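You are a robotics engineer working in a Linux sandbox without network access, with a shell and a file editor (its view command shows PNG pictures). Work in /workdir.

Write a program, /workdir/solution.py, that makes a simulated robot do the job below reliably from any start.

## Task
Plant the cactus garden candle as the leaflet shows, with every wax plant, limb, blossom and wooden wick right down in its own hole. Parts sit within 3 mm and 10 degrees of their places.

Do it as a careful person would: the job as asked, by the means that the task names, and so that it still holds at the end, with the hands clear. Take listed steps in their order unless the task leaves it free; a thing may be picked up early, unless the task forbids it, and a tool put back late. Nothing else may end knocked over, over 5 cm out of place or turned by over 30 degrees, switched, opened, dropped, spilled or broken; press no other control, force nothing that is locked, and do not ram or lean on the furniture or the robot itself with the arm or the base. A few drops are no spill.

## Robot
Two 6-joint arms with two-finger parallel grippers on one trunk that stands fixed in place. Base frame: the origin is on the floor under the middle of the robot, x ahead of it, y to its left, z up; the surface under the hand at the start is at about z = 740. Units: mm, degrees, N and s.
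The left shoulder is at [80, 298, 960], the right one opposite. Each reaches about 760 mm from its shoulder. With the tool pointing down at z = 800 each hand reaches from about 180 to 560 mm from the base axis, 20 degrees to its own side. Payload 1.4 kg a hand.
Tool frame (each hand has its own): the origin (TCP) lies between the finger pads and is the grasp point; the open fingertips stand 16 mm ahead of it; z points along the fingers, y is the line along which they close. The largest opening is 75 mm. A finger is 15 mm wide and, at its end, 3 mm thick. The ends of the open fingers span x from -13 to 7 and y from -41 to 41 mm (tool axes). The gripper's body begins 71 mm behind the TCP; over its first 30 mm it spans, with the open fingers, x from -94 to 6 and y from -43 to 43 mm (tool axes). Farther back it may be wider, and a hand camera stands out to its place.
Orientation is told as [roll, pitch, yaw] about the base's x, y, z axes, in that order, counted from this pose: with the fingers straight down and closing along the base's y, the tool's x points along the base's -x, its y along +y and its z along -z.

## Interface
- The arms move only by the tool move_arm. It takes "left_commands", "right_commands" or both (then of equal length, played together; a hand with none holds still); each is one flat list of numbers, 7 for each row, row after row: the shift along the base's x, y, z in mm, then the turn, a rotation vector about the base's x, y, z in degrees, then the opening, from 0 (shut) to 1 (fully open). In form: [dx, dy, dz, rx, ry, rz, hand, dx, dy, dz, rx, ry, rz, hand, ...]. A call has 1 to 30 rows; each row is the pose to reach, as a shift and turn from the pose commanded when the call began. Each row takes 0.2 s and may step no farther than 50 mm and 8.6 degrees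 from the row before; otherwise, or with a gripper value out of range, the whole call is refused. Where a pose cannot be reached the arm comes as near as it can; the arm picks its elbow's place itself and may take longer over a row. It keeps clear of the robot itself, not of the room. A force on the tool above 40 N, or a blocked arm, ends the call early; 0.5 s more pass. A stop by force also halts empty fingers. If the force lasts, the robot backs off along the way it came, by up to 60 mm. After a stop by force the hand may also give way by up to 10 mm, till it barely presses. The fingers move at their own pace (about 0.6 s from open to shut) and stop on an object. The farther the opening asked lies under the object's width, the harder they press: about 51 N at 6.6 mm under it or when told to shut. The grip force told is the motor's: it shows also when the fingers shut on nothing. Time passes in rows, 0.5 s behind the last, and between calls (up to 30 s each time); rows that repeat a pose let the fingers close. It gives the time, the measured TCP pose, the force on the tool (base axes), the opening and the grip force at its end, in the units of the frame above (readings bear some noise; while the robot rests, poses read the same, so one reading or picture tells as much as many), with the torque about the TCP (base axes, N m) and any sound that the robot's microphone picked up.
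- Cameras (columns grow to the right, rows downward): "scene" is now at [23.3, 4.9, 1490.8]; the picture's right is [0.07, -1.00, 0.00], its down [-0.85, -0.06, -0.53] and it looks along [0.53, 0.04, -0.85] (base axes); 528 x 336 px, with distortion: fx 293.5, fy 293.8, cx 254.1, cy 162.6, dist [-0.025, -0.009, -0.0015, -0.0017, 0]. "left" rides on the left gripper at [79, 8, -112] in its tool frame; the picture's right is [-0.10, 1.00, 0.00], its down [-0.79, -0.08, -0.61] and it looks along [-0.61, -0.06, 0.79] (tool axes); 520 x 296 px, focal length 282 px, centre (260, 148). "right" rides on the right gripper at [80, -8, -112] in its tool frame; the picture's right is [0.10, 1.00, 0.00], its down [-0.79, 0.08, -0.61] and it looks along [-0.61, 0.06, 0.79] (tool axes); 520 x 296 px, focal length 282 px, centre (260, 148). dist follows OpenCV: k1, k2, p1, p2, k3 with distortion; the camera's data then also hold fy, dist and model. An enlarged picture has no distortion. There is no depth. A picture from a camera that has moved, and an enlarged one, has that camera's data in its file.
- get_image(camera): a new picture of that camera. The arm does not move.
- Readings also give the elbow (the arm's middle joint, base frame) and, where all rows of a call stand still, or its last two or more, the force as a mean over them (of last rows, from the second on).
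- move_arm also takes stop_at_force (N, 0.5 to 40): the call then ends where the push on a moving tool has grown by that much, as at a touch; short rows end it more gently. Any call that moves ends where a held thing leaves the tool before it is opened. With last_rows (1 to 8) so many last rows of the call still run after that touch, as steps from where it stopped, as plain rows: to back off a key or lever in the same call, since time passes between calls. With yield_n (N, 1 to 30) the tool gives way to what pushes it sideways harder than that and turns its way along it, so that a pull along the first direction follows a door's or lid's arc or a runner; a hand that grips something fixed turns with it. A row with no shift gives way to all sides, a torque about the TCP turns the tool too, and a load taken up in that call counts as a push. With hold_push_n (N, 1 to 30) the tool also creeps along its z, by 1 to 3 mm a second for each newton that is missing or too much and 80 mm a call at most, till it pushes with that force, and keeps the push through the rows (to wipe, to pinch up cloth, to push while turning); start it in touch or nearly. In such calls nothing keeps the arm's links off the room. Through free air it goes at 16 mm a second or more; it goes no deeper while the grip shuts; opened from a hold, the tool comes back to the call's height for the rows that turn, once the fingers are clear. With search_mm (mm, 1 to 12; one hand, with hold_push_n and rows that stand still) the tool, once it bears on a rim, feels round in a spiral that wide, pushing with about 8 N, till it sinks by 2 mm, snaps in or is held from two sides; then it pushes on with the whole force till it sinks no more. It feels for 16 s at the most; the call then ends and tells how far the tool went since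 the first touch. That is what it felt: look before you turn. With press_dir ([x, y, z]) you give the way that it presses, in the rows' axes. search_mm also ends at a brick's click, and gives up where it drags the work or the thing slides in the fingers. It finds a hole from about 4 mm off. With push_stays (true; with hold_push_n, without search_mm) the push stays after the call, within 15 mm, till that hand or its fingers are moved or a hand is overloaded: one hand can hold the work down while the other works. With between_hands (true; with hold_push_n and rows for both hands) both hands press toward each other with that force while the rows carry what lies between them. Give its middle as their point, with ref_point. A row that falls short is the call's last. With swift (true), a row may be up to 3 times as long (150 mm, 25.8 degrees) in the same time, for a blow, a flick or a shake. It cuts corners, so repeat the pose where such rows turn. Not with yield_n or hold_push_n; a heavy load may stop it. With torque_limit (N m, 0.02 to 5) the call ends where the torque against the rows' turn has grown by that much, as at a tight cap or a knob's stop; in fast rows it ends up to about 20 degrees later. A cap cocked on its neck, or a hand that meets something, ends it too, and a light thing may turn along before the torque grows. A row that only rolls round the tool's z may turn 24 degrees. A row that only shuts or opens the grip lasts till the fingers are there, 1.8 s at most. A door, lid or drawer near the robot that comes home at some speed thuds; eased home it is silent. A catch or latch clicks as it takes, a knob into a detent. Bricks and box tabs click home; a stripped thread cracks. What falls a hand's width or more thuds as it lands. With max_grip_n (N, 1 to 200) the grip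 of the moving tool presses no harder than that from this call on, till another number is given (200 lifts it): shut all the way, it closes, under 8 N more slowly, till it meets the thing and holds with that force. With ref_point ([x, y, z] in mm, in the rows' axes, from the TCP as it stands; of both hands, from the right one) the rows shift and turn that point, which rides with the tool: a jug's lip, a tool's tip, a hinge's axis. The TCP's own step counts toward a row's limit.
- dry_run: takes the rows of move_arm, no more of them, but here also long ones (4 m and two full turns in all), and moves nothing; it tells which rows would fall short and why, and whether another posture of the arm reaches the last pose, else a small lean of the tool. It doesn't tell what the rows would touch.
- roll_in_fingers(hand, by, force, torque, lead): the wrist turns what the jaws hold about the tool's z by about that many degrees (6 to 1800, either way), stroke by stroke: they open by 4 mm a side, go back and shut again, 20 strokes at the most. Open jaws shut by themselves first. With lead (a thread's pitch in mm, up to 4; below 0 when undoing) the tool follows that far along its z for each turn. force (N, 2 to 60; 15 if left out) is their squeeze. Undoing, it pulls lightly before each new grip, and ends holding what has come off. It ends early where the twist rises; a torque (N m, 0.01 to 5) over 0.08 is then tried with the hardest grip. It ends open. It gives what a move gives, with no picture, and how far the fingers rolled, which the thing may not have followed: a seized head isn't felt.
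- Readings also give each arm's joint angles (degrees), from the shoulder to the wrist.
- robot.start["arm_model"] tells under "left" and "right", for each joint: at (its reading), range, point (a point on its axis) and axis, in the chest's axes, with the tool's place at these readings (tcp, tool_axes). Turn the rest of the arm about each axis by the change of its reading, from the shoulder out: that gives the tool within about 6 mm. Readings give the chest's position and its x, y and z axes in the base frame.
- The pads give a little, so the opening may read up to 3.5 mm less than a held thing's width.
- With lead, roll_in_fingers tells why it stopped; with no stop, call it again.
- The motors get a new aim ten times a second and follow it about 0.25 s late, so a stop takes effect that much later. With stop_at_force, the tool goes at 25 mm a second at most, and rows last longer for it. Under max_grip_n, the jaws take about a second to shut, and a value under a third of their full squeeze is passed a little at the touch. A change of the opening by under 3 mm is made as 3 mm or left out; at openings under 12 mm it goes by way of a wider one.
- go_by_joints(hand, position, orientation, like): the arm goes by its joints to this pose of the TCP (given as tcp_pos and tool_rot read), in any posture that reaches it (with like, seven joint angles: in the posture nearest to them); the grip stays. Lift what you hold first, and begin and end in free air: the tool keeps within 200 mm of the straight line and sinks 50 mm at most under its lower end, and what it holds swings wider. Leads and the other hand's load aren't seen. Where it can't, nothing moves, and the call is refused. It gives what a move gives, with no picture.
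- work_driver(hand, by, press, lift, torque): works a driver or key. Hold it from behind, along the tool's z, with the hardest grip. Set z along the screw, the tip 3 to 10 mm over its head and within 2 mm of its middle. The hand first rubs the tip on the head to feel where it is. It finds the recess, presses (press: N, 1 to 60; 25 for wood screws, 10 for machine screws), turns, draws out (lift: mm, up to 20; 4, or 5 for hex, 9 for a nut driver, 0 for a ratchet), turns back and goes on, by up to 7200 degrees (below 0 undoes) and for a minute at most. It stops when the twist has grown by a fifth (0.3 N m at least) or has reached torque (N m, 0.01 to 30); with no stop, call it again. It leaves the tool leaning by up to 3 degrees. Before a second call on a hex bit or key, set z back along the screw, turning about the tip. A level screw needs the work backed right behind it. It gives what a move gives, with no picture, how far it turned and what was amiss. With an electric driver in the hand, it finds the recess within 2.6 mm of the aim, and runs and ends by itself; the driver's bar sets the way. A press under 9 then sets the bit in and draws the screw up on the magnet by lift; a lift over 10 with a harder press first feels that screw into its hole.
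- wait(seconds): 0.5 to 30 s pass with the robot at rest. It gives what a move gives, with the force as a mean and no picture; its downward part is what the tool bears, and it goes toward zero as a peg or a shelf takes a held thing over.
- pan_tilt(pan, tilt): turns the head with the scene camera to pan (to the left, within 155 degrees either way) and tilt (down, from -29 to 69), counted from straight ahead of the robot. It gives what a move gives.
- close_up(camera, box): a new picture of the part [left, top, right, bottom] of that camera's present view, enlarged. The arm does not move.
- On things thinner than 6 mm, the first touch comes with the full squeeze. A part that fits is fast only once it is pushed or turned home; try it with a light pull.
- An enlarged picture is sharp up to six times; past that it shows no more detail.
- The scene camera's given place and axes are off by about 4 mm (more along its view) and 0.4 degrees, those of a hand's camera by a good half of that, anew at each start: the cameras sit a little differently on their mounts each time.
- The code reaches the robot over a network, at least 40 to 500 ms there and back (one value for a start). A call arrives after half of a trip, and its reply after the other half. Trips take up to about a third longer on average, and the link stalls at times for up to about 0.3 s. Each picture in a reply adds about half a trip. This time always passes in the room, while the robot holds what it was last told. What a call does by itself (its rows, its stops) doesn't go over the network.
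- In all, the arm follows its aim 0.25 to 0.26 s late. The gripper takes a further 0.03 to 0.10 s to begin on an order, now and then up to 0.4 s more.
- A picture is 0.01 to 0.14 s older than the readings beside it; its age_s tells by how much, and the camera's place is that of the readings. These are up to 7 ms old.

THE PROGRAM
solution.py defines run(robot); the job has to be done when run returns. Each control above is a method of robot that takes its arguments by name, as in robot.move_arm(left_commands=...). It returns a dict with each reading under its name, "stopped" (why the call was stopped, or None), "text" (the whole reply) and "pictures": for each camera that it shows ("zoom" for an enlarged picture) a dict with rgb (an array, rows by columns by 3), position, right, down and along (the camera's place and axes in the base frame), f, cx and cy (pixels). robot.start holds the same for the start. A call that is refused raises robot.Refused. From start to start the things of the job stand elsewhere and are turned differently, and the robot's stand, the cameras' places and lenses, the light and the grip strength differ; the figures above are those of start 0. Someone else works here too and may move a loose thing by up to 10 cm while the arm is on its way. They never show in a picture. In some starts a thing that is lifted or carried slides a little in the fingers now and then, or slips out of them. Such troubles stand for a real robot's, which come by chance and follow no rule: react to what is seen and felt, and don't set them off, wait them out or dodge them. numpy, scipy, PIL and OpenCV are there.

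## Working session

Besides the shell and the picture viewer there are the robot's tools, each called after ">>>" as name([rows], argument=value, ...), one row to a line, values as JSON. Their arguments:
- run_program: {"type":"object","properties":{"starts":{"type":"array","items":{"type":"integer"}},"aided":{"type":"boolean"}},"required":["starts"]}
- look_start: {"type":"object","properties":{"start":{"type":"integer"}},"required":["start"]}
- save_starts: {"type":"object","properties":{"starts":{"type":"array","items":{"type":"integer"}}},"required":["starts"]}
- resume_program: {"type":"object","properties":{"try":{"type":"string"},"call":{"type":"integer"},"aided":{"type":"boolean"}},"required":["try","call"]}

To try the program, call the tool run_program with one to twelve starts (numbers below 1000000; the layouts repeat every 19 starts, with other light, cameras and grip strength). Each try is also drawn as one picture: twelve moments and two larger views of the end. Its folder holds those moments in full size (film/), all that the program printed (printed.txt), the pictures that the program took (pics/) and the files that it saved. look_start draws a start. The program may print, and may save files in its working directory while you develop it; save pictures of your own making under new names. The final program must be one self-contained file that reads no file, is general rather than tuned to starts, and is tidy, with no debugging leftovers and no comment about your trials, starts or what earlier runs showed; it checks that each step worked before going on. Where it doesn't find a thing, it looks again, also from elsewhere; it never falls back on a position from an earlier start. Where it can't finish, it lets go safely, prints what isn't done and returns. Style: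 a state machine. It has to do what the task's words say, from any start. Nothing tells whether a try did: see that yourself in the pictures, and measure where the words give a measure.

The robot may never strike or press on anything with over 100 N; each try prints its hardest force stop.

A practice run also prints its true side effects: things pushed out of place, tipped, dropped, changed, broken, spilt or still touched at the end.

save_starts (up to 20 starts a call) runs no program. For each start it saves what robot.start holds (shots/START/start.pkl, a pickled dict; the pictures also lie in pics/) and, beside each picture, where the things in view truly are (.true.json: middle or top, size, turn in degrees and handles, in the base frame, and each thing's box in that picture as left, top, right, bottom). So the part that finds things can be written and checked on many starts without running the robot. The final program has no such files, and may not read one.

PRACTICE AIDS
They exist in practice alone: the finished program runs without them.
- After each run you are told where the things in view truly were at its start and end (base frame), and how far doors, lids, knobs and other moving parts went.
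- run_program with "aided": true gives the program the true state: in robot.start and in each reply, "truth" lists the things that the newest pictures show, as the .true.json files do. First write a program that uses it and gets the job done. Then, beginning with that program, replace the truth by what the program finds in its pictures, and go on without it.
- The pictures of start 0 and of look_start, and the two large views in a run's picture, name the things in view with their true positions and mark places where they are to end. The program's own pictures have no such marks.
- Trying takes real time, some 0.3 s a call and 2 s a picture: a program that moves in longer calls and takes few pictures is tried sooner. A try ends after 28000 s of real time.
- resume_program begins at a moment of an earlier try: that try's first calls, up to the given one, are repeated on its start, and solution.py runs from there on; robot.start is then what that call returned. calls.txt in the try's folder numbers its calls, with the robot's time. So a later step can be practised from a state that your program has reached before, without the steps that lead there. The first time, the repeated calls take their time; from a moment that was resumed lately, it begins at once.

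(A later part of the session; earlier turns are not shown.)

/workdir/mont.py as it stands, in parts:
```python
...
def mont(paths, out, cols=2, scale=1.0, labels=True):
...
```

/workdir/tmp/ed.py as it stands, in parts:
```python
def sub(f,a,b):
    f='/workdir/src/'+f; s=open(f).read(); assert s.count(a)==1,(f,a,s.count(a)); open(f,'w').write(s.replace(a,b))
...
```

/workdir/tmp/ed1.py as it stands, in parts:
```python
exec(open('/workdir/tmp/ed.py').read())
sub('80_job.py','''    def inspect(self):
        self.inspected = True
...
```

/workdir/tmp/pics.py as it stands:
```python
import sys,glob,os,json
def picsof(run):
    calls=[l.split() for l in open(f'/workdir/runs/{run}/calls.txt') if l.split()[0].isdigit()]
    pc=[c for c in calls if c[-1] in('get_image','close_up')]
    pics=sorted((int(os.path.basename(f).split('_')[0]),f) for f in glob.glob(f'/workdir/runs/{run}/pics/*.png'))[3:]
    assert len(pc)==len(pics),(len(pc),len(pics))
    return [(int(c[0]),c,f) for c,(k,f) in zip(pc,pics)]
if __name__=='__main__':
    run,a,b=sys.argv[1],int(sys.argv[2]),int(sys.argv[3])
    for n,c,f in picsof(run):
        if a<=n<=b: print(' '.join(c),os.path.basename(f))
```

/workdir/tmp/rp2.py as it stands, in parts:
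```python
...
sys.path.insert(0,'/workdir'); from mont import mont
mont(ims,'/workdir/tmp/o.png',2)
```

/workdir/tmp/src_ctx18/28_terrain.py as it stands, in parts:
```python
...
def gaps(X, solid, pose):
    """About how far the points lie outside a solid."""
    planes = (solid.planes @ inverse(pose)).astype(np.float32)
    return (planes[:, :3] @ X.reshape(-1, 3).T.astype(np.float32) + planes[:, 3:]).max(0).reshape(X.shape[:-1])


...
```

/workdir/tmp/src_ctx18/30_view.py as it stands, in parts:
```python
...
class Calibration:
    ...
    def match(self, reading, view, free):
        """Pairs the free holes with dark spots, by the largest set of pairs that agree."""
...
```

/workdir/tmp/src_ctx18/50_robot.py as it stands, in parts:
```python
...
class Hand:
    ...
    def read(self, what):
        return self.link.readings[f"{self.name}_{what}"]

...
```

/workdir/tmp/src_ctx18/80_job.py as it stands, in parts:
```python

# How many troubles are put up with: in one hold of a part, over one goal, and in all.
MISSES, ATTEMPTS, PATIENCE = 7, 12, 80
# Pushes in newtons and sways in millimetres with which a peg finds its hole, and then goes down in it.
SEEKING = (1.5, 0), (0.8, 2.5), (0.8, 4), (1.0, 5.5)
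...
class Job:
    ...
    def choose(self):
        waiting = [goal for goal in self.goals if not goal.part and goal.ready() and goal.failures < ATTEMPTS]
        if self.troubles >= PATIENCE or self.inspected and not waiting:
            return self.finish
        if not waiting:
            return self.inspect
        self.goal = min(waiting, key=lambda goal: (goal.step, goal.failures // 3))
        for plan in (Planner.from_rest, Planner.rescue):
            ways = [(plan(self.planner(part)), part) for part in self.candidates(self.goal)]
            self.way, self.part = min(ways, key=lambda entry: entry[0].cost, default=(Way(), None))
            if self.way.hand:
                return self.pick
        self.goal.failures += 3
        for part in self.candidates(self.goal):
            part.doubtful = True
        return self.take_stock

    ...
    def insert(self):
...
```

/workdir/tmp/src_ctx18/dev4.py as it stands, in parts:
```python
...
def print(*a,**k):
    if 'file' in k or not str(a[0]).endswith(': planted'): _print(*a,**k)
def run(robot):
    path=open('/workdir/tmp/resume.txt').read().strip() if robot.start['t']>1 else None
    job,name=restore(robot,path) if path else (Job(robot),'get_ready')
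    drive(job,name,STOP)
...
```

```bash
cd /workdir && cat > tmp/padstat.py <<'E'
import glob,re,collections,sys
S=collections.defaultdict(lambda:[0,0,0,[]])
for d in sorted(glob.glob('/workdir/runs/0[67]*_start*/trace.txt')):
    run=d.split('/')[-2]
    if int(run[:3])<60: continue
    part=None; w=None; first=True
    L=open(d).read().splitlines()
    for i,l in enumerate(L):
        m=re.match(r'pick @\d+ t\d+ cpu\d+ (.*) (left|right) cost .* w (\d+)',l)
        if m: part=m.group(1); w=int(m.group(3)); first=True
        m=re.match(r'\s+closed \w+ ([\d.]+)',l)
        if m: gap=float(m.group(1))
        if l.startswith('insert'):
            j=i+1
            while j<len(L) and L[j].startswith(' '): j+=1
            ok=j<len(L) and L[j].startswith('release')
            key=(part.split(' ',1)[1], int(round(gap/4)*4))
            S[key][0]+=1; S[key][1]+=not ok
            if not ok: S[key][3].append(run[:3]+'/'+run.split('start')[1])
for k in sorted(S): print(k,S[k][0],S[k][1],' '.join(S[k][3])[:150])
E
python tmp/padstat.py
```

```text
('arm', 16) 118 1 072/172
('blossom', 20) 176 2 069/145 071/159
('large barrel', 44) 36 1 072/169
('large barrel', 48) 27 0 
('large pad', 12) 7 0 
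('large pad', 48) 58 1 069/144
('leafy rosette', 28) 59 0 
('pale rosette', 28) 64 5 071/162 071/162 071/162 072/172 073/176
('plump rosette', 28) 117 0 
('rose', 28) 58 1 064/110
('small barrel', 32) 2 0 
('small barrel', 36) 55 0 
('small pad', 8) 70 0 
('small pad', 20) 51 6 064/120 066/129 066/129 066/133 067/1 072/166
('small pad', 24) 63 0 
('trunk', 24) 61 0 
('wick', 0) 8 3 067/5 067/5 067/5
('wick', 12) 116 4 067/4 067/4 068/139 068/139
```

```bash
cd /workdir && cat > tmp/padstat2.py <<'E'
import glob,re,collections,sys
R=[]
for d in sorted(glob.glob('/workdir/runs/0[567]*_start*/trace.txt')):
    run=d.split('/')[-2]
    if int(run[:3])<55: continue
    part=None
    L=open(d).read().splitlines()
    for i,l in enumerate(L):
        m=re.match(r'pick @\d+ t\d+ cpu\d+ (.*) (left|right) cost .* lean (\d+) w (\d+)',l)
        if m: part=m.group(1); w=int(m.group(4)); gaps=[]; lean=m.group(3)
        m=re.match(r'\s+closed \w+ ([\d.]+)',l)
        if m: gaps.append(float(m.group(1)))
        if l.startswith('insert') and 'small pad' in part and gaps[-1]>15:
            j=i+1
            while j<len(L) and L[j].startswith(' '): j+=1
            ok=j<len(L) and L[j].startswith('release')
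            n=sum('press' in x for x in L[i:j])
            R.append((gaps[-1],ok,n,run,l.split()[1],gaps,lean))
R.sort()
for r in R[:22]: print(r)
print([ (r[0],r[2]) for r in R[22:]])
print([r for r in R if not r[1]])
E
python tmp/padstat2.py; cat src/50_robot.py | sed -n '/def slipped/,/^    def [a-z_]*(/p'; cat src/50_robot.py | sed -n '/def press/,/^    def withdraw/p'
```

```text
(19.8, True, 3, '069_start148', '@1277', [21.6, 19.8], '39')
(19.9, True, 4, '066_start129', '@1437', [22.2, 21.8, 19.9], '32')
(19.9, True, 6, '066_start129', '@1315', [21.8, 21.8, 21.8, 19.9], '26')
(20.0, True, 3, '064_start120', '@1464', [20.0, 20.0], '1')
(20.1, True, 3, '072_start166', '@1195', [21.9, 21.9, 20.1], '61')
(20.1, True, 4, '066_start130', '@1382', [22.1, 22.1, 22.1, 22.1, 9.2, 8.9, 8.9, 21.8, 20.1], '54')
(20.1, True, 4, '069_start147', '@1263', [22.0, 20.1], '61')
(20.1, True, 4, '072_start172', '@1249', [22.4, 22.1, 22.1, 8.8, 8.8, 8.8, 21.4, 20.1], '47')
(20.1, True, 7, '073_start174', '@1169', [21.1, 20.1], '60')
(20.4, True, 3, '073_start174', '@1115', [21.1, 20.4], '60')
(20.4, True, 7, '066_start133', '@1275', [21.8, 21.8, 20.4], '32')
(21.0, False, 3, '067_start1', '@1110', [6.7, 6.7, 6.7, 21.2, 21.0, 19.5, 19.5, 9.2, 8.6, 8.6, 21.8, 21.8], '33')
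(21.1, True, 5, '072_start171', '@1114', [21.4, 21.1], '53')
(21.2, True, 3, '071_start163', '@1104', [21.2, 21.2], '61')
(21.6, True, 3, '064_start128', '@1173', [21.6, 21.6], '61')
(21.6, True, 3, '068_start142', '@1075', [21.6, 21.6], '39')
(21.6, True, 3, '071_start165', '@1096', [21.6, 21.6], '54')
(21.6, True, 3, '072_start168', '@1089', [22.1, 22.1, 21.8, 9.1, 9.1, 9.1, 21.6, 21.6], '47')
(21.6, True, 3, '072_start171', '@1053', [21.6, 21.6], '33')
(21.6, True, 6, '066_start133', '@1499', [21.8, 21.8, 21.6], '53')
(21.7, True, 3, '064_start110', '@1211', [21.8, 21.7], '54')
(21.7, True, 3, '068_start127', '@1094', [21.7, 21.7], '47')
[(21.7, 3), (21.7, 3), (21.7, 7), (21.8, 0), (21.8, 3), (21.8, 5), (21.8, 8), (21.8, 3), (21.8, 3), (21.8, 3), (21.8, 3), (21.8, 3), (21.8, 3), (21.8, 3), (21.8, 3), (21.8, 3), (21.8, 3), (21.8, 3), (21.8, 3), (21.8, 3), (21.8, 5), (21.8, 6), (21.8, 6), (21.8, 6), (21.9, 5), (21.9, 3), (21.9, 3), (21.9, 3), (21.9, 3), (22.0, 3), (22.0, 3), (22.0, 3), (22.0, 3), (22.0, 3), (22.0, 3), (22.0, 3), (22.0, 3), (22.0, 3), (22.0, 3), (22.0, 3), (22.0, 3), (22.0, 3), (22.0, 3), (22.0, 3), (22.0, 4), (22.1, 3), (22.1, 3), (22.1, 3), (22.1, 3), (22.1, 3), (22.1, 3), (22.1, 3), (22.1, 3), (22.1, 3), (22.1, 3), (22.1, 3), (22.1, 3), (22.1, 3), (22.1, 3), (22.1, 3), (22.1, 4), (22.1, 4), (22.2, 3), (22.2, 3), (22.2, 3), (22.2, 4), (22.3, 3), (22.3, 3), (22.3, 3), (22.3, 3), (22.3, 3), (22.3, 3), (22.3, 3), (22.3, 3), (22.4, 3), (22.4, 3), (22.4, 3), (22.4, 3), (22.4, 3), (22.4, 3), (22.4, 3), (22.4, 3), (22.4, 3), (22.4, 3), (22.4, 5), (22.5, 3), (22.5, 3), (22.5, 6), (22.6, 3), (22.6, 5), (22.7, 3), (22.7, 4)]
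[(21.0, False, 3, '067_start1', '@1110', [6.7, 6.7, 6.7, 21.2, 21.0, 19.5, 19.5, 9.2, 8.6, 8.6, 21.8, 21.8], '33'), (21.8, False, 0, '064_start120', '@1206', [22.0, 21.8, 21.8, 21.8, 20.2, 20.2], '60'), (21.8, False, 3, '066_start133', '@1245', [21.8, 21.8, 20.4], '32'), (21.8, False, 5, '066_start129', '@1409', [22.2, 21.8, 19.9], '32'), (21.8, False, 8, '066_start129', '@1280', [21.8, 21.8, 21.8, 19.9], '26'), (21.9, False, 5, '072_start166', '@1156', [21.9, 21.9, 20.1], '61')]
    def slipped(self):
        """Whether the fingers have shut farther than their grasp allows."""
        return self.read("finger_gap") < 0.6 * self.width - 2

    def mend(self, shift, slack):
    def press(self, T, at, force, sway=0.0):
        """Aims at T and presses down through the place `at`, which circles and turns to and fro by `sway` mm and degrees."""
        share = np.linspace(0, 1, 30 if sway else 5)
        swell, angle = sway * np.sqrt(np.sin(np.pi * share).clip(0)), 2 * np.pi * share
        turns = axis_turn(2, swell * np.sin(2 * angle))
        circle = swell[:, None] * np.c_[np.cos(3 * angle), np.sin(3 * angle), 0 * angle]
        q = self.solve(T)[0]
        levers = (apply(self.frames(q + np.eye(6))[-1] @ inverse(T), at)[:, 2] - at[2])
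        rows = self.solve(frame(turns, at + circle - turns @ at) @ T)[0] - force * levers / STIFFNESS
        self.send(self.rows(rows + np.outer((1 - 5 * share).clip(0, 0.75), self.aim - rows[0])))

    def grip(self, opening, force=GRIP_FORCE):
        if (opening, force) != (self.opening, self.force):
            self.opening, self.force = float(opening), force
            self.send([self.aim], max_grip_n=force)

    def look(self):
        """A wide picture. The holes that it shows correct the places of the camera and the tool."""
        for _ in range(4):
            picture, before = self.link.call("get_image", camera=self.name)["pictures"][self.name], self.link.tools[self.name]
            self.link.tools[self.name] = given_pose(picture) @ inverse(self.given_mount)
            if apart(before, self.link.tools[self.name])[0] < 1:
                break
        q = self.joints()
        self.wide = View(picture, self.cameras(q), self.cast)
        errors, marks = self.calibration.learn(q, self.wide, self.link.free)
        if marks:
            self.play, self.slack = errors - self.calibration.errors, 0.4
        self.wide.pose = self.cameras(q)
        self.carry()

    def zoom(self, X, radius):
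        zoom = self.wide.size[1] / 2 / (radius * self.wide.scale(X))
        view = self.link.enlarge(self.name, self.wide, self.wide.project(X), zoom)
        view.hand, view.slack = self, self.slack * max(np.linalg.norm(X - view.eye) / 300, 1)
        return view

    def find_fingers(self, views):
        """Learns where the camera truly sits, from what stays dark in like views before several grounds."""
        tool, gap = self.tool(), self.read("finger_gap")
        view, body = views[-1], gripper(self.name, np.eye(4), gap)
        tips = [Solid(apply(pose, solid.corners)) for solid, pose in (body[0], body[3])]
        near = silhouette(view, [(solid, tool) for solid in tips], 5)
        rest = silhouette(view, [(solid, tool @ pose) for solid, pose in body[1:3] + body[4:]], 2)
        grey = cv2.GaussianBlur(np.max([view.rgb.max(2) for view in views], axis=0), (0, 0), 0.6)
        dark = grey < cv2.threshold(grey[near], 0, 1, cv2.THRESH_OTSU)[0]
        view.slack = 0.01
        fit = Fit(tips, [Sight(view, dark & near, ~dark, rest)], tool, tool, [3, 3, 3, 0.05, 0.05, 0.05], 4)
        if fit.clash < 0.03:
            self.mount = inverse(fit.pose) @ tool @ self.mount

    def lookouts(self, X, distances):
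        """Joints from which the camera faces X, with the camera's frames."""
        heading, lean, roll = np.meshgrid(np.arange(-135, 136, 15), np.arange(-12, 100, 11), (-80, -40, 0, 40, 80))
        R = tool_turn(heading.ravel(), lean.ravel(), roll.ravel())
        tools = np.concatenate([tool_of_camera(R, self.mount, unit(np.array([0, down, 1])), X, distance)
                                for down in (0, -0.3) for distance in distances])
        q, margin = self.solve(tools)
        good = (margin > 10) & (np.abs(q[:, 4]) < 70) & (tools[:, 2, 3] > TABLE + 50)
        return q[good], tools[good] @ self.mount

    def marks_in_view(self, cameras):
        Y = apply(inverse(cameras), MARKS[self.link.free])
        steep = (cameras[:, None, 2, 3] - MARKS[self.link.free, 2]) > 0.28 * np.linalg.norm(Y, axis=-1)
        return (steep & (np.abs(Y[..., :2]) < Y[..., 2:] * [0.88, 0.5]).all(-1) & (Y[..., 2] < 520)
                & ((Y[..., 1] < -0.1 * Y[..., 2]) | (np.abs(Y[..., 0]) < 0.2 * Y[..., 2]))).sum(1)
```

```bash
cd /workdir && export OMP_NUM_THREADS=1 && python - <<'E'
import sys; sys.path.insert(0,'/workdir/tmp'); sys.path.insert(0,'/workdir')
import cv2
from mont import mont
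from pics import picsof
ims=[]
for run,last in (('075_start190',3),('075_start194',1)):
    calls=[l.split() for l in open(f'/workdir/runs/{run}/calls.txt')]
    w=[int(c[0]) for c in calls if c[-1]=='wait'][-last:]
    P=picsof(run)
    for n in w:
        sel=[(k,f) for k,c,f in P if n-26<=k<=n and 'zoom' in f][-6:]
        print(run,n,[k for k,f in sel])
        row=[]
        for k,f in sel:
            im=cv2.imread(f); h,ww=im.shape[:2]; im=im[:,ww//2-int(h*.55):ww//2+int(h*.55)]; im=cv2.resize(im,(242,220)); cv2.putText(im,f'{run[-3:]} {k}/{n}',(3,14),0,0.5,(0,0,255),1); row.append(im)
        row+= [row[0]*0]*(6-len(row)); ims+=row
mont(ims,'tmp/o.png',6)
E
```

```text
075_start190 1425 [1400, 1403, 1407, 1417, 1420, 1422]
075_start190 1456 [1434, 1439, 1450, 1451, 1452, 1453]
075_start190 1490 [1471, 1472, 1484, 1485, 1486, 1487]
075_start194 1305 [1283, 1285, 1289, 1300, 1302]
```

View /workdir/tmp/o.png

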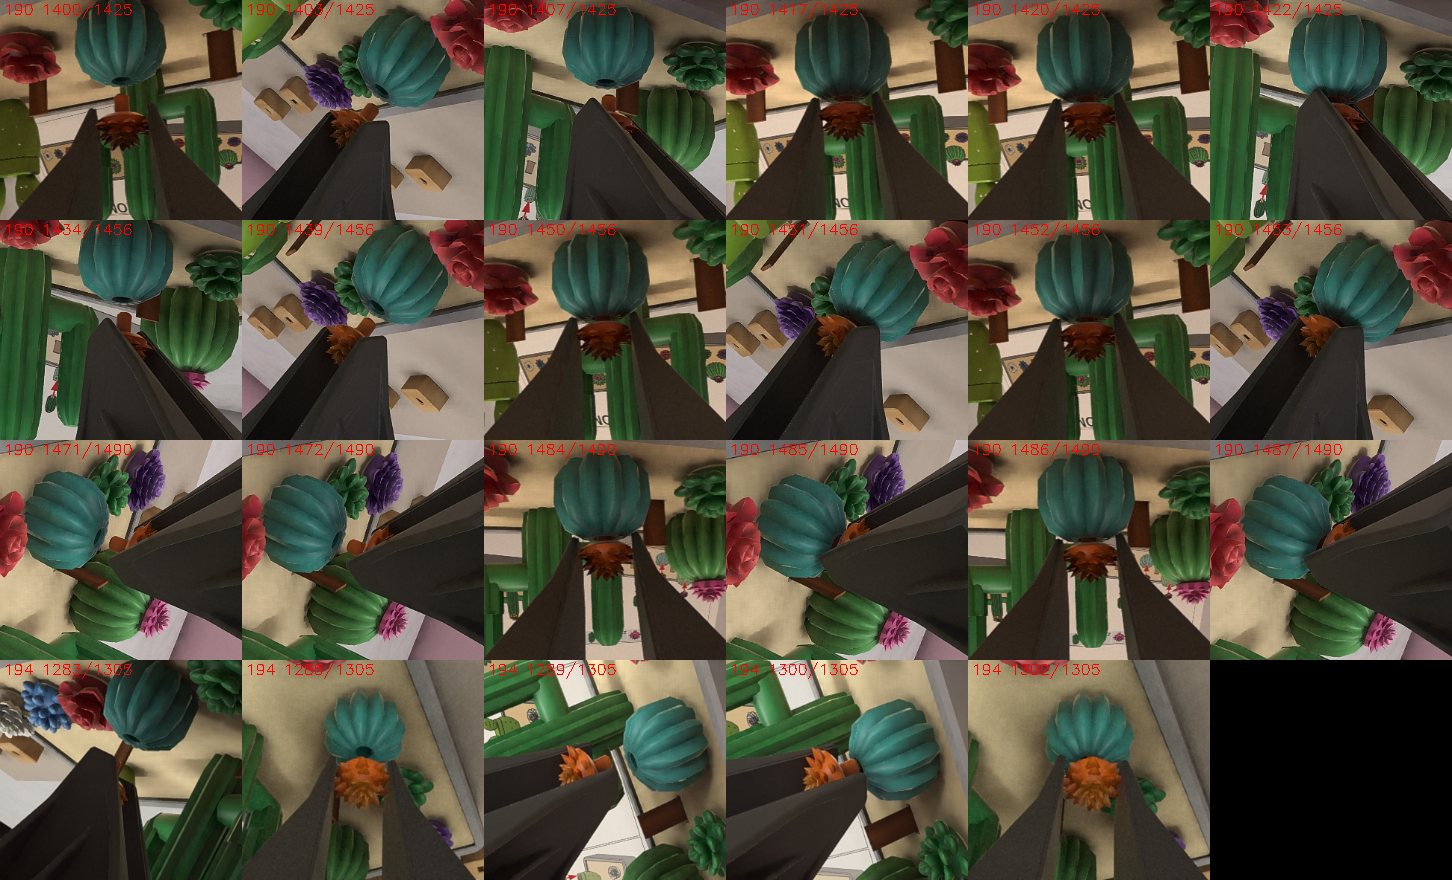

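```bash
cd /workdir && export OMP_NUM_THREADS=1 && python - <<'E'
exec(open('/workdir/tmp/ed.py').read())
sub('80_job.py',"""# How many troubles are put up with: in one hold of a part, over one goal, and in all.
MISSES, ATTEMPTS, PATIENCE = 7, 12, 80
""","""# How many troubles are put up with: in one hold of a part, over one goal till it is put off or given up, and in all.
MISSES, PUT_OFF, ATTEMPTS, PATIENCE = 7, 12, 24, 80
""")
sub('80_job.py',"key=lambda goal: (goal.step, goal.failures // 3))","key=lambda goal: (goal.failures >= PUT_OFF, goal.step, goal.failures // 3))")
E
sh build.sh && python tmp/unused.py; diff solution.py tmp/final_v3.py; cp solution.py tmp/final_v4.py; rm -rf tmp/src_ctx18; cp -r src tmp/src_ctx18
```

```text
unused top run
undefined []
2670 lines; long: []
[(1262, '"""Joints for true tool frames, and the degrees that they keep from their ends, both as read and in truth."""'), (2375, 'print(f"{self.part or \'Getting ready\'}: {trouble}")'), (2380, 'print(f"Not done: the {goal.name} is not planted.")'), (2521, 'print(f"{self.part}: planted")')]
2345,2346c2345,2346
< # How many troubles are put up with: in one hold of a part, over one goal till it is put off or given up, and in all.
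< MISSES, PUT_OFF, ATTEMPTS, PATIENCE = 7, 12, 24, 80
---
> # How many troubles are put up with: in one hold of a part, over one goal, and in all.
> MISSES, ATTEMPTS, PATIENCE = 7, 12, 80
2412c2412
<         self.goal = min(waiting, key=lambda goal: (goal.failures >= PUT_OFF, goal.step, goal.failures // 3))
---
>         self.goal = min(waiting, key=lambda goal: (goal.step, goal.failures // 3))
```

>>> run_program(starts=[196,197,198,199,200,201], aided=false)

```text
start 196: the program ran to its end; ended at 2297 s after 1563 calls; force stops 0; side effects: none; picture: runs/076_start196/film.png
truly, at the start (base frame, mm): large barrel cactus middle [653.0, 280.0, 777.0], turned -90.0 degrees; tall cactus trunk middle [436.0, 388.0, 765.0], turned -61.0 degrees; large cactus pad middle [653.0, -120.0, 785.0], turned 0.0 degrees; cactus arm middle [484.0, -163.0, 769.0], turned -142.0 degrees; cactus arm middle [436.0, -100.0, 769.0], turned -159.0 degrees; small cactus pad middle [558.0, 275.0, 774.0], turned -90.0 degrees; pink blossom middle [510.0, 457.0, 760.0], turned 21.0 degrees; yellow blossom middle [495.0, -34.0, 760.0], turned -38.0 degrees; orange blossom middle [504.0, -212.0, 760.0], turned -66.0 degrees; purple rosette middle [703.0, -298.0, 763.0], turned 67.0 degrees; green rosette middle [394.0, 199.0, 762.0], turned 27.0 degrees; red rosette middle [486.0, 220.0, 763.0], turned -141.0 degrees; blue rosette middle [485.0, 457.0, 760.0], turned -173.0 degrees; white rosette middle [398.0, -259.0, 762.0], turned -142.0 degrees; wooden wick middle [463.0, -195.0, 769.0], turned -90.0 degrees; beige work board middle [553.0, 80.0, 751.0], turned -90.0 degrees
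truly, at the end (base frame, mm): large barrel cactus middle [639.0, 178.0, 797.0], turned -97.0 degrees; tall cactus trunk middle [643.0, 85.0, 822.0], turned -90.0 degrees; small barrel cactus middle [581.0, 100.0, 792.0], turned 76.0 degrees; large cactus pad middle [643.0, -14.0, 805.0], turned -89.0 degrees; cactus arm middle [644.0, 53.0, 848.0], turned -132.0 degrees; cactus arm middle [643.0, 117.0, 836.0], turned -148.0 degrees; small cactus pad middle [643.0, 4.0, 847.0], turned 91.0 degrees; small cactus pad middle [643.0, -32.0, 847.0], turned -89.0 degrees; pink blossom middle [638.0, 178.0, 823.0], turned 108.0 degrees; yellow blossom middle [643.0, 85.0, 872.0], turned -20.0 degrees; orange blossom middle [581.0, 100.0, 813.0], turned -37.0 degrees; purple rosette middle [579.0, 192.0, 788.0], turned 56.0 degrees; green rosette middle [579.0, 148.0, 787.0], turned 25.0 degrees; red rosette middle [579.0, 52.0, 788.0], turned -155.0 degrees; blue rosette middle [579.0, 9.0, 787.0], turned 62.0 degrees; white rosette middle [579.0, -34.0, 787.0], turned -126.0 degrees
green large barrel: planted
green trunk: the left arm did not get through: stopped in row 8 (left hand): the held thing left the tool; the commanded pose is now the measured one
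green trunk: planted
lime large pad: planted
brown wick: planted
brown wick: planted
teal small barrel: planted
purple leafy rosette: planted
green plump rosette: planted
red rose: planted
blue plump rosette: planted
white pale rosette: planted
green arm: planted
green arm: planted
lime small pad: planted
lime small pad: planted
yellow blossom: planted
pink blossom: planted
orange blossom: planted

start 197: the program ran to its end; ended at 1942 s after 1450 calls; force stops 0; side effects: none; picture: runs/076_start197/film.png
truly, at the start (base frame, mm): large barrel cactus middle [553.0, 230.0, 777.0], turned -89.0 degrees; tall cactus trunk middle [520.0, 237.0, 792.0], turned -90.0 degrees; small barrel cactus middle [527.0, 424.0, 767.0], turned -114.0 degrees; large cactus pad middle [553.0, -170.0, 785.0], turned 0.0 degrees; cactus arm middle [421.0, -367.0, 769.0], turned 3.0 degrees; cactus arm middle [267.0, -271.0, 748.0], turned 90.0 degrees; small cactus pad middle [458.0, 225.0, 774.0], turned -90.0 degrees; small cactus pad middle [458.0, 300.0, 774.0], turned -90.0 degrees; pink blossom middle [417.0, 291.0, 760.0], turned -42.0 degrees; yellow blossom middle [417.0, -111.0, 760.0], turned -110.0 degrees; orange blossom middle [503.0, -214.0, 760.0], turned -92.0 degrees; purple rosette middle [631.0, -263.0, 751.0], turned -123.0 degrees; green rosette middle [377.0, -67.0, 762.0], turned -3.0 degrees; red rosette middle [367.0, 152.0, 763.0], turned 109.0 degrees; blue rosette middle [328.0, 299.0, 762.0], turned 78.0 degrees; white rosette middle [551.0, -351.0, 762.0], turned 163.0 degrees
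truly, at the end (base frame, mm): large barrel cactus middle [538.0, 128.0, 797.0], turned -109.0 degrees; tall cactus trunk middle [543.0, 35.0, 822.0], turned -90.0 degrees; small barrel cactus middle [481.0, 50.0, 792.0], turned 156.0 degrees; large cactus pad middle [543.0, -64.0, 805.0], turned -89.0 degrees; cactus arm middle [543.0, 67.0, 836.0], turned -13.0 degrees; cactus arm middle [543.0, 3.0, 848.0], turned -75.0 degrees; small cactus pad middle [543.0, -82.0, 847.0], turned -87.0 degrees; small cactus pad middle [543.0, -45.0, 847.0], turned 91.0 degrees; pink blossom middle [538.0, 128.0, 823.0], turned -56.0 degrees; yellow blossom middle [542.0, 35.0, 872.0], turned -90.0 degrees; orange blossom middle [481.0, 50.0, 813.0], turned -85.0 degrees; purple rosette middle [479.0, 142.0, 788.0], turned -102.0 degrees; green rosette middle [479.0, 98.0, 787.0], turned 17.0 degrees; red rosette middle [479.0, 2.0, 788.0], turned -3.0 degrees; blue rosette middle [479.0, -41.0, 787.0], turned 61.0 degrees; white rosette middle [479.0, -84.0, 787.0], turned -8.0 degrees
green large barrel: it is not seen before the fingers
green large barrel: planted
green trunk: it is not seen before the fingers
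green trunk: planted
lime large pad: planted
brown wick: planted
brown wick: planted
teal small barrel: it is not seen before the fingers
teal small barrel: planted
purple leafy rosette: planted
green plump rosette: planted
red rose: planted
blue plump rosette: planted
white pale rosette: planted
green arm: planted
green arm: planted
lime small pad: planted
lime small pad: planted
yellow blossom: planted
pink blossom: planted
orange blossom: planted

start 198: the program ran to its end; ended at 1702 s after 1421 calls; force stops 0; side effects: none; picture: runs/076_start198/film.png
truly, at the start (base frame, mm): large barrel cactus middle [693.0, 172.0, 763.0], turned 164.0 degrees; tall cactus trunk middle [363.0, 71.0, 762.0], turned 35.0 degrees; small barrel cactus middle [564.0, 207.0, 767.0], turned 12.0 degrees; large cactus pad middle [603.0, -220.0, 785.0], turned 0.0 degrees; cactus arm middle [593.0, -256.0, 769.0], turned 38.0 degrees; cactus arm middle [437.0, -416.0, 769.0], turned 116.0 degrees; small cactus pad middle [508.0, 175.0, 774.0], turned -90.0 degrees; small cactus pad middle [508.0, 250.0, 774.0], turned -90.0 degrees; pink blossom middle [473.0, 345.0, 760.0], turned 103.0 degrees; yellow blossom middle [450.0, -234.0, 760.0], turned -122.0 degrees; purple rosette middle [649.0, -369.0, 763.0], turned -153.0 degrees; green rosette middle [634.0, 233.0, 760.0], turned -106.0 degrees; red rosette middle [443.0, 203.0, 763.0], turned 77.0 degrees; blue rosette middle [357.0, 236.0, 762.0], turned 30.0 degrees; white rosette middle [485.0, -413.0, 762.0], turned 11.0 degrees; wooden wick middle [413.0, -295.0, 769.0], turned -90.0 degrees
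truly, at the end (base frame, mm): large barrel cactus middle [589.0, 78.0, 797.0], turned -65.0 degrees; tall cactus trunk middle [593.0, -15.0, 822.0], turned -91.0 degrees; small barrel cactus middle [531.0, 0.0, 792.0], turned -11.0 degrees; large cactus pad middle [593.0, -114.0, 805.0], turned -88.0 degrees; cactus arm middle [593.0, -47.0, 848.0], turned 88.0 degrees; cactus arm middle [593.0, 17.0, 836.0], turned 124.0 degrees; small cactus pad middle [594.0, -132.0, 847.0], turned -87.0 degrees; small cactus pad middle [592.0, -95.0, 847.0], turned 92.0 degrees; pink blossom middle [589.0, 79.0, 823.0], turned 74.0 degrees; yellow blossom middle [593.0, -15.0, 872.0], turned -102.0 degrees; orange blossom middle [531.0, 0.0, 813.0], turned -176.0 degrees; purple rosette middle [529.0, 92.0, 788.0], turned -104.0 degrees; green rosette middle [528.0, 48.0, 787.0], turned -107.0 degrees; red rosette middle [529.0, -48.0, 788.0], turned 50.0 degrees; blue rosette middle [529.0, -91.0, 787.0], turned -12.0 degrees; white rosette middle [529.0, -134.0, 787.0], turned 136.0 degrees
green large barrel: planted
green trunk: planted
lime large pad: planted
brown wick: planted
brown wick: planted
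teal small barrel: planted
purple leafy rosette: planted
green plump rosette: planted
red rose: planted
blue plump rosette: planted
white pale rosette: planted
green arm: planted
green arm: planted
lime small pad: planted
lime small pad: planted
yellow blossom: planted
pink blossom: planted
orange blossom: planted

start 199: the program ran to its end; ended at 1541 s after 1292 calls; force stops 0; side effects: none; picture: runs/076_start199/film.png
truly, at the start (base frame, mm): large barrel cactus middle [553.0, 180.0, 777.0], turned -90.0 degrees; tall cactus trunk middle [471.0, 376.0, 762.0], turned -56.0 degrees; small barrel cactus middle [589.0, 263.0, 767.0], turned 167.0 degrees; large cactus pad middle [553.0, -220.0, 785.0], turned 0.0 degrees; cactus arm middle [557.0, -250.0, 769.0], turned 167.0 degrees; cactus arm middle [338.0, -392.0, 769.0], turned -11.0 degrees; small cactus pad middle [458.0, 175.0, 774.0], turned -90.0 degrees; small cactus pad middle [458.0, 250.0, 774.0], turned -90.0 degrees; pink blossom middle [411.0, 339.0, 760.0], turned -137.0 degrees; yellow blossom middle [498.0, -195.0, 760.0], turned 97.0 degrees; orange blossom middle [505.0, -289.0, 760.0], turned -120.0 degrees; purple rosette middle [404.0, -264.0, 763.0], turned -72.0 degrees; green rosette middle [301.0, 10.0, 762.0], turned 122.0 degrees; red rosette middle [315.0, 148.0, 763.0], turned -92.0 degrees; blue rosette middle [339.0, 64.0, 762.0], turned -47.0 degrees; white rosette middle [401.0, -208.0, 762.0], turned -94.0 degrees
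truly, at the end (base frame, mm): large barrel cactus middle [539.0, 78.0, 797.0], turned -109.0 degrees; tall cactus trunk middle [543.0, -15.0, 822.0], turned -92.0 degrees; small barrel cactus middle [481.0, 0.0, 792.0], turned 137.0 degrees; large cactus pad middle [543.0, -114.0, 805.0], turned -89.0 degrees; cactus arm middle [544.0, 17.0, 836.0], turned 144.0 degrees; cactus arm middle [542.0, -47.0, 848.0], turned 90.0 degrees; small cactus pad middle [543.0, -132.0, 847.0], turned -88.0 degrees; small cactus pad middle [542.0, -95.0, 847.0], turned 92.0 degrees; pink blossom middle [538.0, 78.0, 823.0], turned -158.0 degrees; yellow blossom middle [543.0, -15.0, 872.0], turned 95.0 degrees; orange blossom middle [480.0, 0.0, 813.0], turned -76.0 degrees; purple rosette middle [479.0, 92.0, 788.0], turned -40.0 degrees; green rosette middle [479.0, 48.0, 787.0], turned 142.0 degrees; red rosette middle [479.0, -48.0, 788.0], turned -123.0 degrees; blue rosette middle [479.0, -91.0, 787.0], turned -67.0 degrees; white rosette middle [479.0, -134.0, 787.0], turned -8.0 degrees
green large barrel: planted
green trunk: planted
lime large pad: planted
brown wick: planted
brown wick: planted
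teal small barrel: planted
purple leafy rosette: planted
green plump rosette: planted
red rose: planted
blue plump rosette: planted
white pale rosette: planted
green arm: planted
green arm: planted
lime small pad: planted
lime small pad: planted
yellow blossom: planted
pink blossom: planted
orange blossom: planted

start 200: the program ran to its end; ended at 2436 s after 1391 calls; force stops 0; side effects: none; picture: runs/076_start200/film.png
truly, at the start (base frame, mm): large barrel cactus middle [653.0, 180.0, 777.0], turned -90.0 degrees; tall cactus trunk middle [698.0, 252.0, 762.0], turned -52.0 degrees; small barrel cactus middle [662.0, 387.0, 758.0], turned 106.0 degrees; large cactus pad middle [653.0, -220.0, 785.0], turned 0.0 degrees; cactus arm middle [560.0, -409.0, 757.0], turned 180.0 degrees; cactus arm middle [513.0, -118.0, 769.0], turned 5.0 degrees; small cactus pad middle [558.0, 175.0, 774.0], turned -90.0 degrees; small cactus pad middle [558.0, 250.0, 774.0], turned -90.0 degrees; pink blossom middle [512.0, 323.0, 760.0], turned 10.0 degrees; orange blossom middle [558.0, -295.0, 765.0], turned -90.0 degrees; purple rosette middle [384.0, -182.0, 754.0], turned -155.0 degrees; green rosette middle [429.0, 216.0, 762.0], turned -56.0 degrees; red rosette middle [439.0, -33.0, 763.0], turned -4.0 degrees; blue rosette middle [589.0, 331.0, 762.0], turned -81.0 degrees; white rosette middle [400.0, -273.0, 762.0], turned 19.0 degrees; wooden wick middle [463.0, -370.0, 769.0], turned -90.0 degrees
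truly, at the end (base frame, mm): large barrel cactus middle [639.0, 78.0, 797.0], turned -95.0 degrees; tall cactus trunk middle [643.0, -15.0, 822.0], turned -90.0 degrees; small barrel cactus middle [581.0, 0.0, 792.0], turned 70.0 degrees; large cactus pad middle [643.0, -114.0, 805.0], turned -89.0 degrees; cactus arm middle [643.0, -47.0, 848.0], turned -60.0 degrees; cactus arm middle [643.0, 17.0, 836.0], turned 14.0 degrees; small cactus pad middle [643.0, -132.0, 847.0], turned -88.0 degrees; small cactus pad middle [643.0, -96.0, 847.0], turned 91.0 degrees; pink blossom middle [639.0, 77.0, 823.0], turned -9.0 degrees; yellow blossom middle [643.0, -15.0, 872.0], turned 103.0 degrees; orange blossom middle [581.0, 0.0, 813.0], turned 20.0 degrees; purple rosette middle [579.0, 92.0, 788.0], turned 161.0 degrees; green rosette middle [579.0, 48.0, 787.0], turned -74.0 degrees; red rosette middle [579.0, -48.0, 788.0], turned -7.0 degrees; blue rosette middle [579.0, -91.0, 787.0], turned -125.0 degrees; white rosette middle [579.0, -134.0, 787.0], turned 62.0 degrees
green large barrel: planted
green trunk: planted
lime large pad: planted
brown wick: planted
brown wick: planted
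teal small barrel: planted
purple leafy rosette: planted
green plump rosette: planted
red rose: planted
blue plump rosette: planted
white pale rosette: planted
green arm: planted
green arm: planted
lime small pad: planted
lime small pad: planted
yellow blossom: planted
pink blossom: planted
orange blossom: planted

start 201: the program ran to its end; ended at 2144 s after 1299 calls; force stops 0; side effects: none; picture: runs/076_start201/film.png
truly, at the start (base frame, mm): large barrel cactus middle [608.0, 178.0, 772.0], turned 89.0 degrees; tall cactus trunk middle [398.0, 337.0, 762.0], turned 94.0 degrees; small barrel cactus middle [706.0, 352.0, 767.0], turned 98.0 degrees; large cactus pad middle [653.0, -220.0, 785.0], turned 0.0 degrees; cactus arm middle [389.0, -145.0, 760.0], turned 73.0 degrees; cactus arm middle [499.0, -188.0, 769.0], turned 148.0 degrees; small cactus pad middle [558.0, 175.0, 774.0], turned -90.0 degrees; pink blossom middle [575.0, 366.0, 760.0], turned 93.0 degrees; yellow blossom middle [534.0, -235.0, 760.0], turned 28.0 degrees; orange blossom middle [527.0, -310.0, 760.0], turned -40.0 degrees; purple rosette middle [399.0, -382.0, 763.0], turned 168.0 degrees; green rosette middle [405.0, 170.0, 762.0], turned -64.0 degrees; red rosette middle [419.0, 78.0, 763.0], turned -123.0 degrees; blue rosette middle [586.0, 326.0, 762.0], turned -91.0 degrees; white rosette middle [427.0, -220.0, 762.0], turned -120.0 degrees; wooden wick middle [463.0, -295.0, 769.0], turned -90.0 degrees
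truly, at the end (base frame, mm): large barrel cactus middle [639.0, 78.0, 797.0], turned 74.0 degrees; tall cactus trunk middle [643.0, -15.0, 822.0], turned -91.0 degrees; small barrel cactus middle [581.0, 0.0, 792.0], turned 105.0 degrees; large cactus pad middle [643.0, -114.0, 805.0], turned -90.0 degrees; cactus arm middle [644.0, 17.0, 836.0], turned 81.0 degrees; cactus arm middle [642.0, -47.0, 848.0], turned 176.0 degrees; small cactus pad middle [643.0, -132.0, 847.0], turned -90.0 degrees; small cactus pad middle [643.0, -96.0, 847.0], turned 89.0 degrees; pink blossom middle [639.0, 78.0, 823.0], turned 85.0 degrees; yellow blossom middle [643.0, -15.0, 872.0], turned 50.0 degrees; orange blossom middle [580.0, 0.0, 813.0], turned -7.0 degrees; purple rosette middle [579.0, 92.0, 788.0], turned -135.0 degrees; green rosette middle [579.0, 48.0, 787.0], turned -65.0 degrees; red rosette middle [579.0, -48.0, 788.0], turned -135.0 degrees; blue rosette middle [579.0, -91.0, 787.0], turned -98.0 degrees; white rosette middle [579.0, -134.0, 787.0], turned -84.0 degrees
green large barrel: planted
green trunk: planted
lime large pad: planted
brown wick: planted
brown wick: planted
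teal small barrel: planted
purple leafy rosette: planted
green plump rosette: planted
red rose: planted
blue plump rosette: planted
white pale rosette: planted
green arm: planted
green arm: planted
lime small pad: planted
lime small pad: planted
yellow blossom: planted
pink blossom: planted
orange blossom: planted
```

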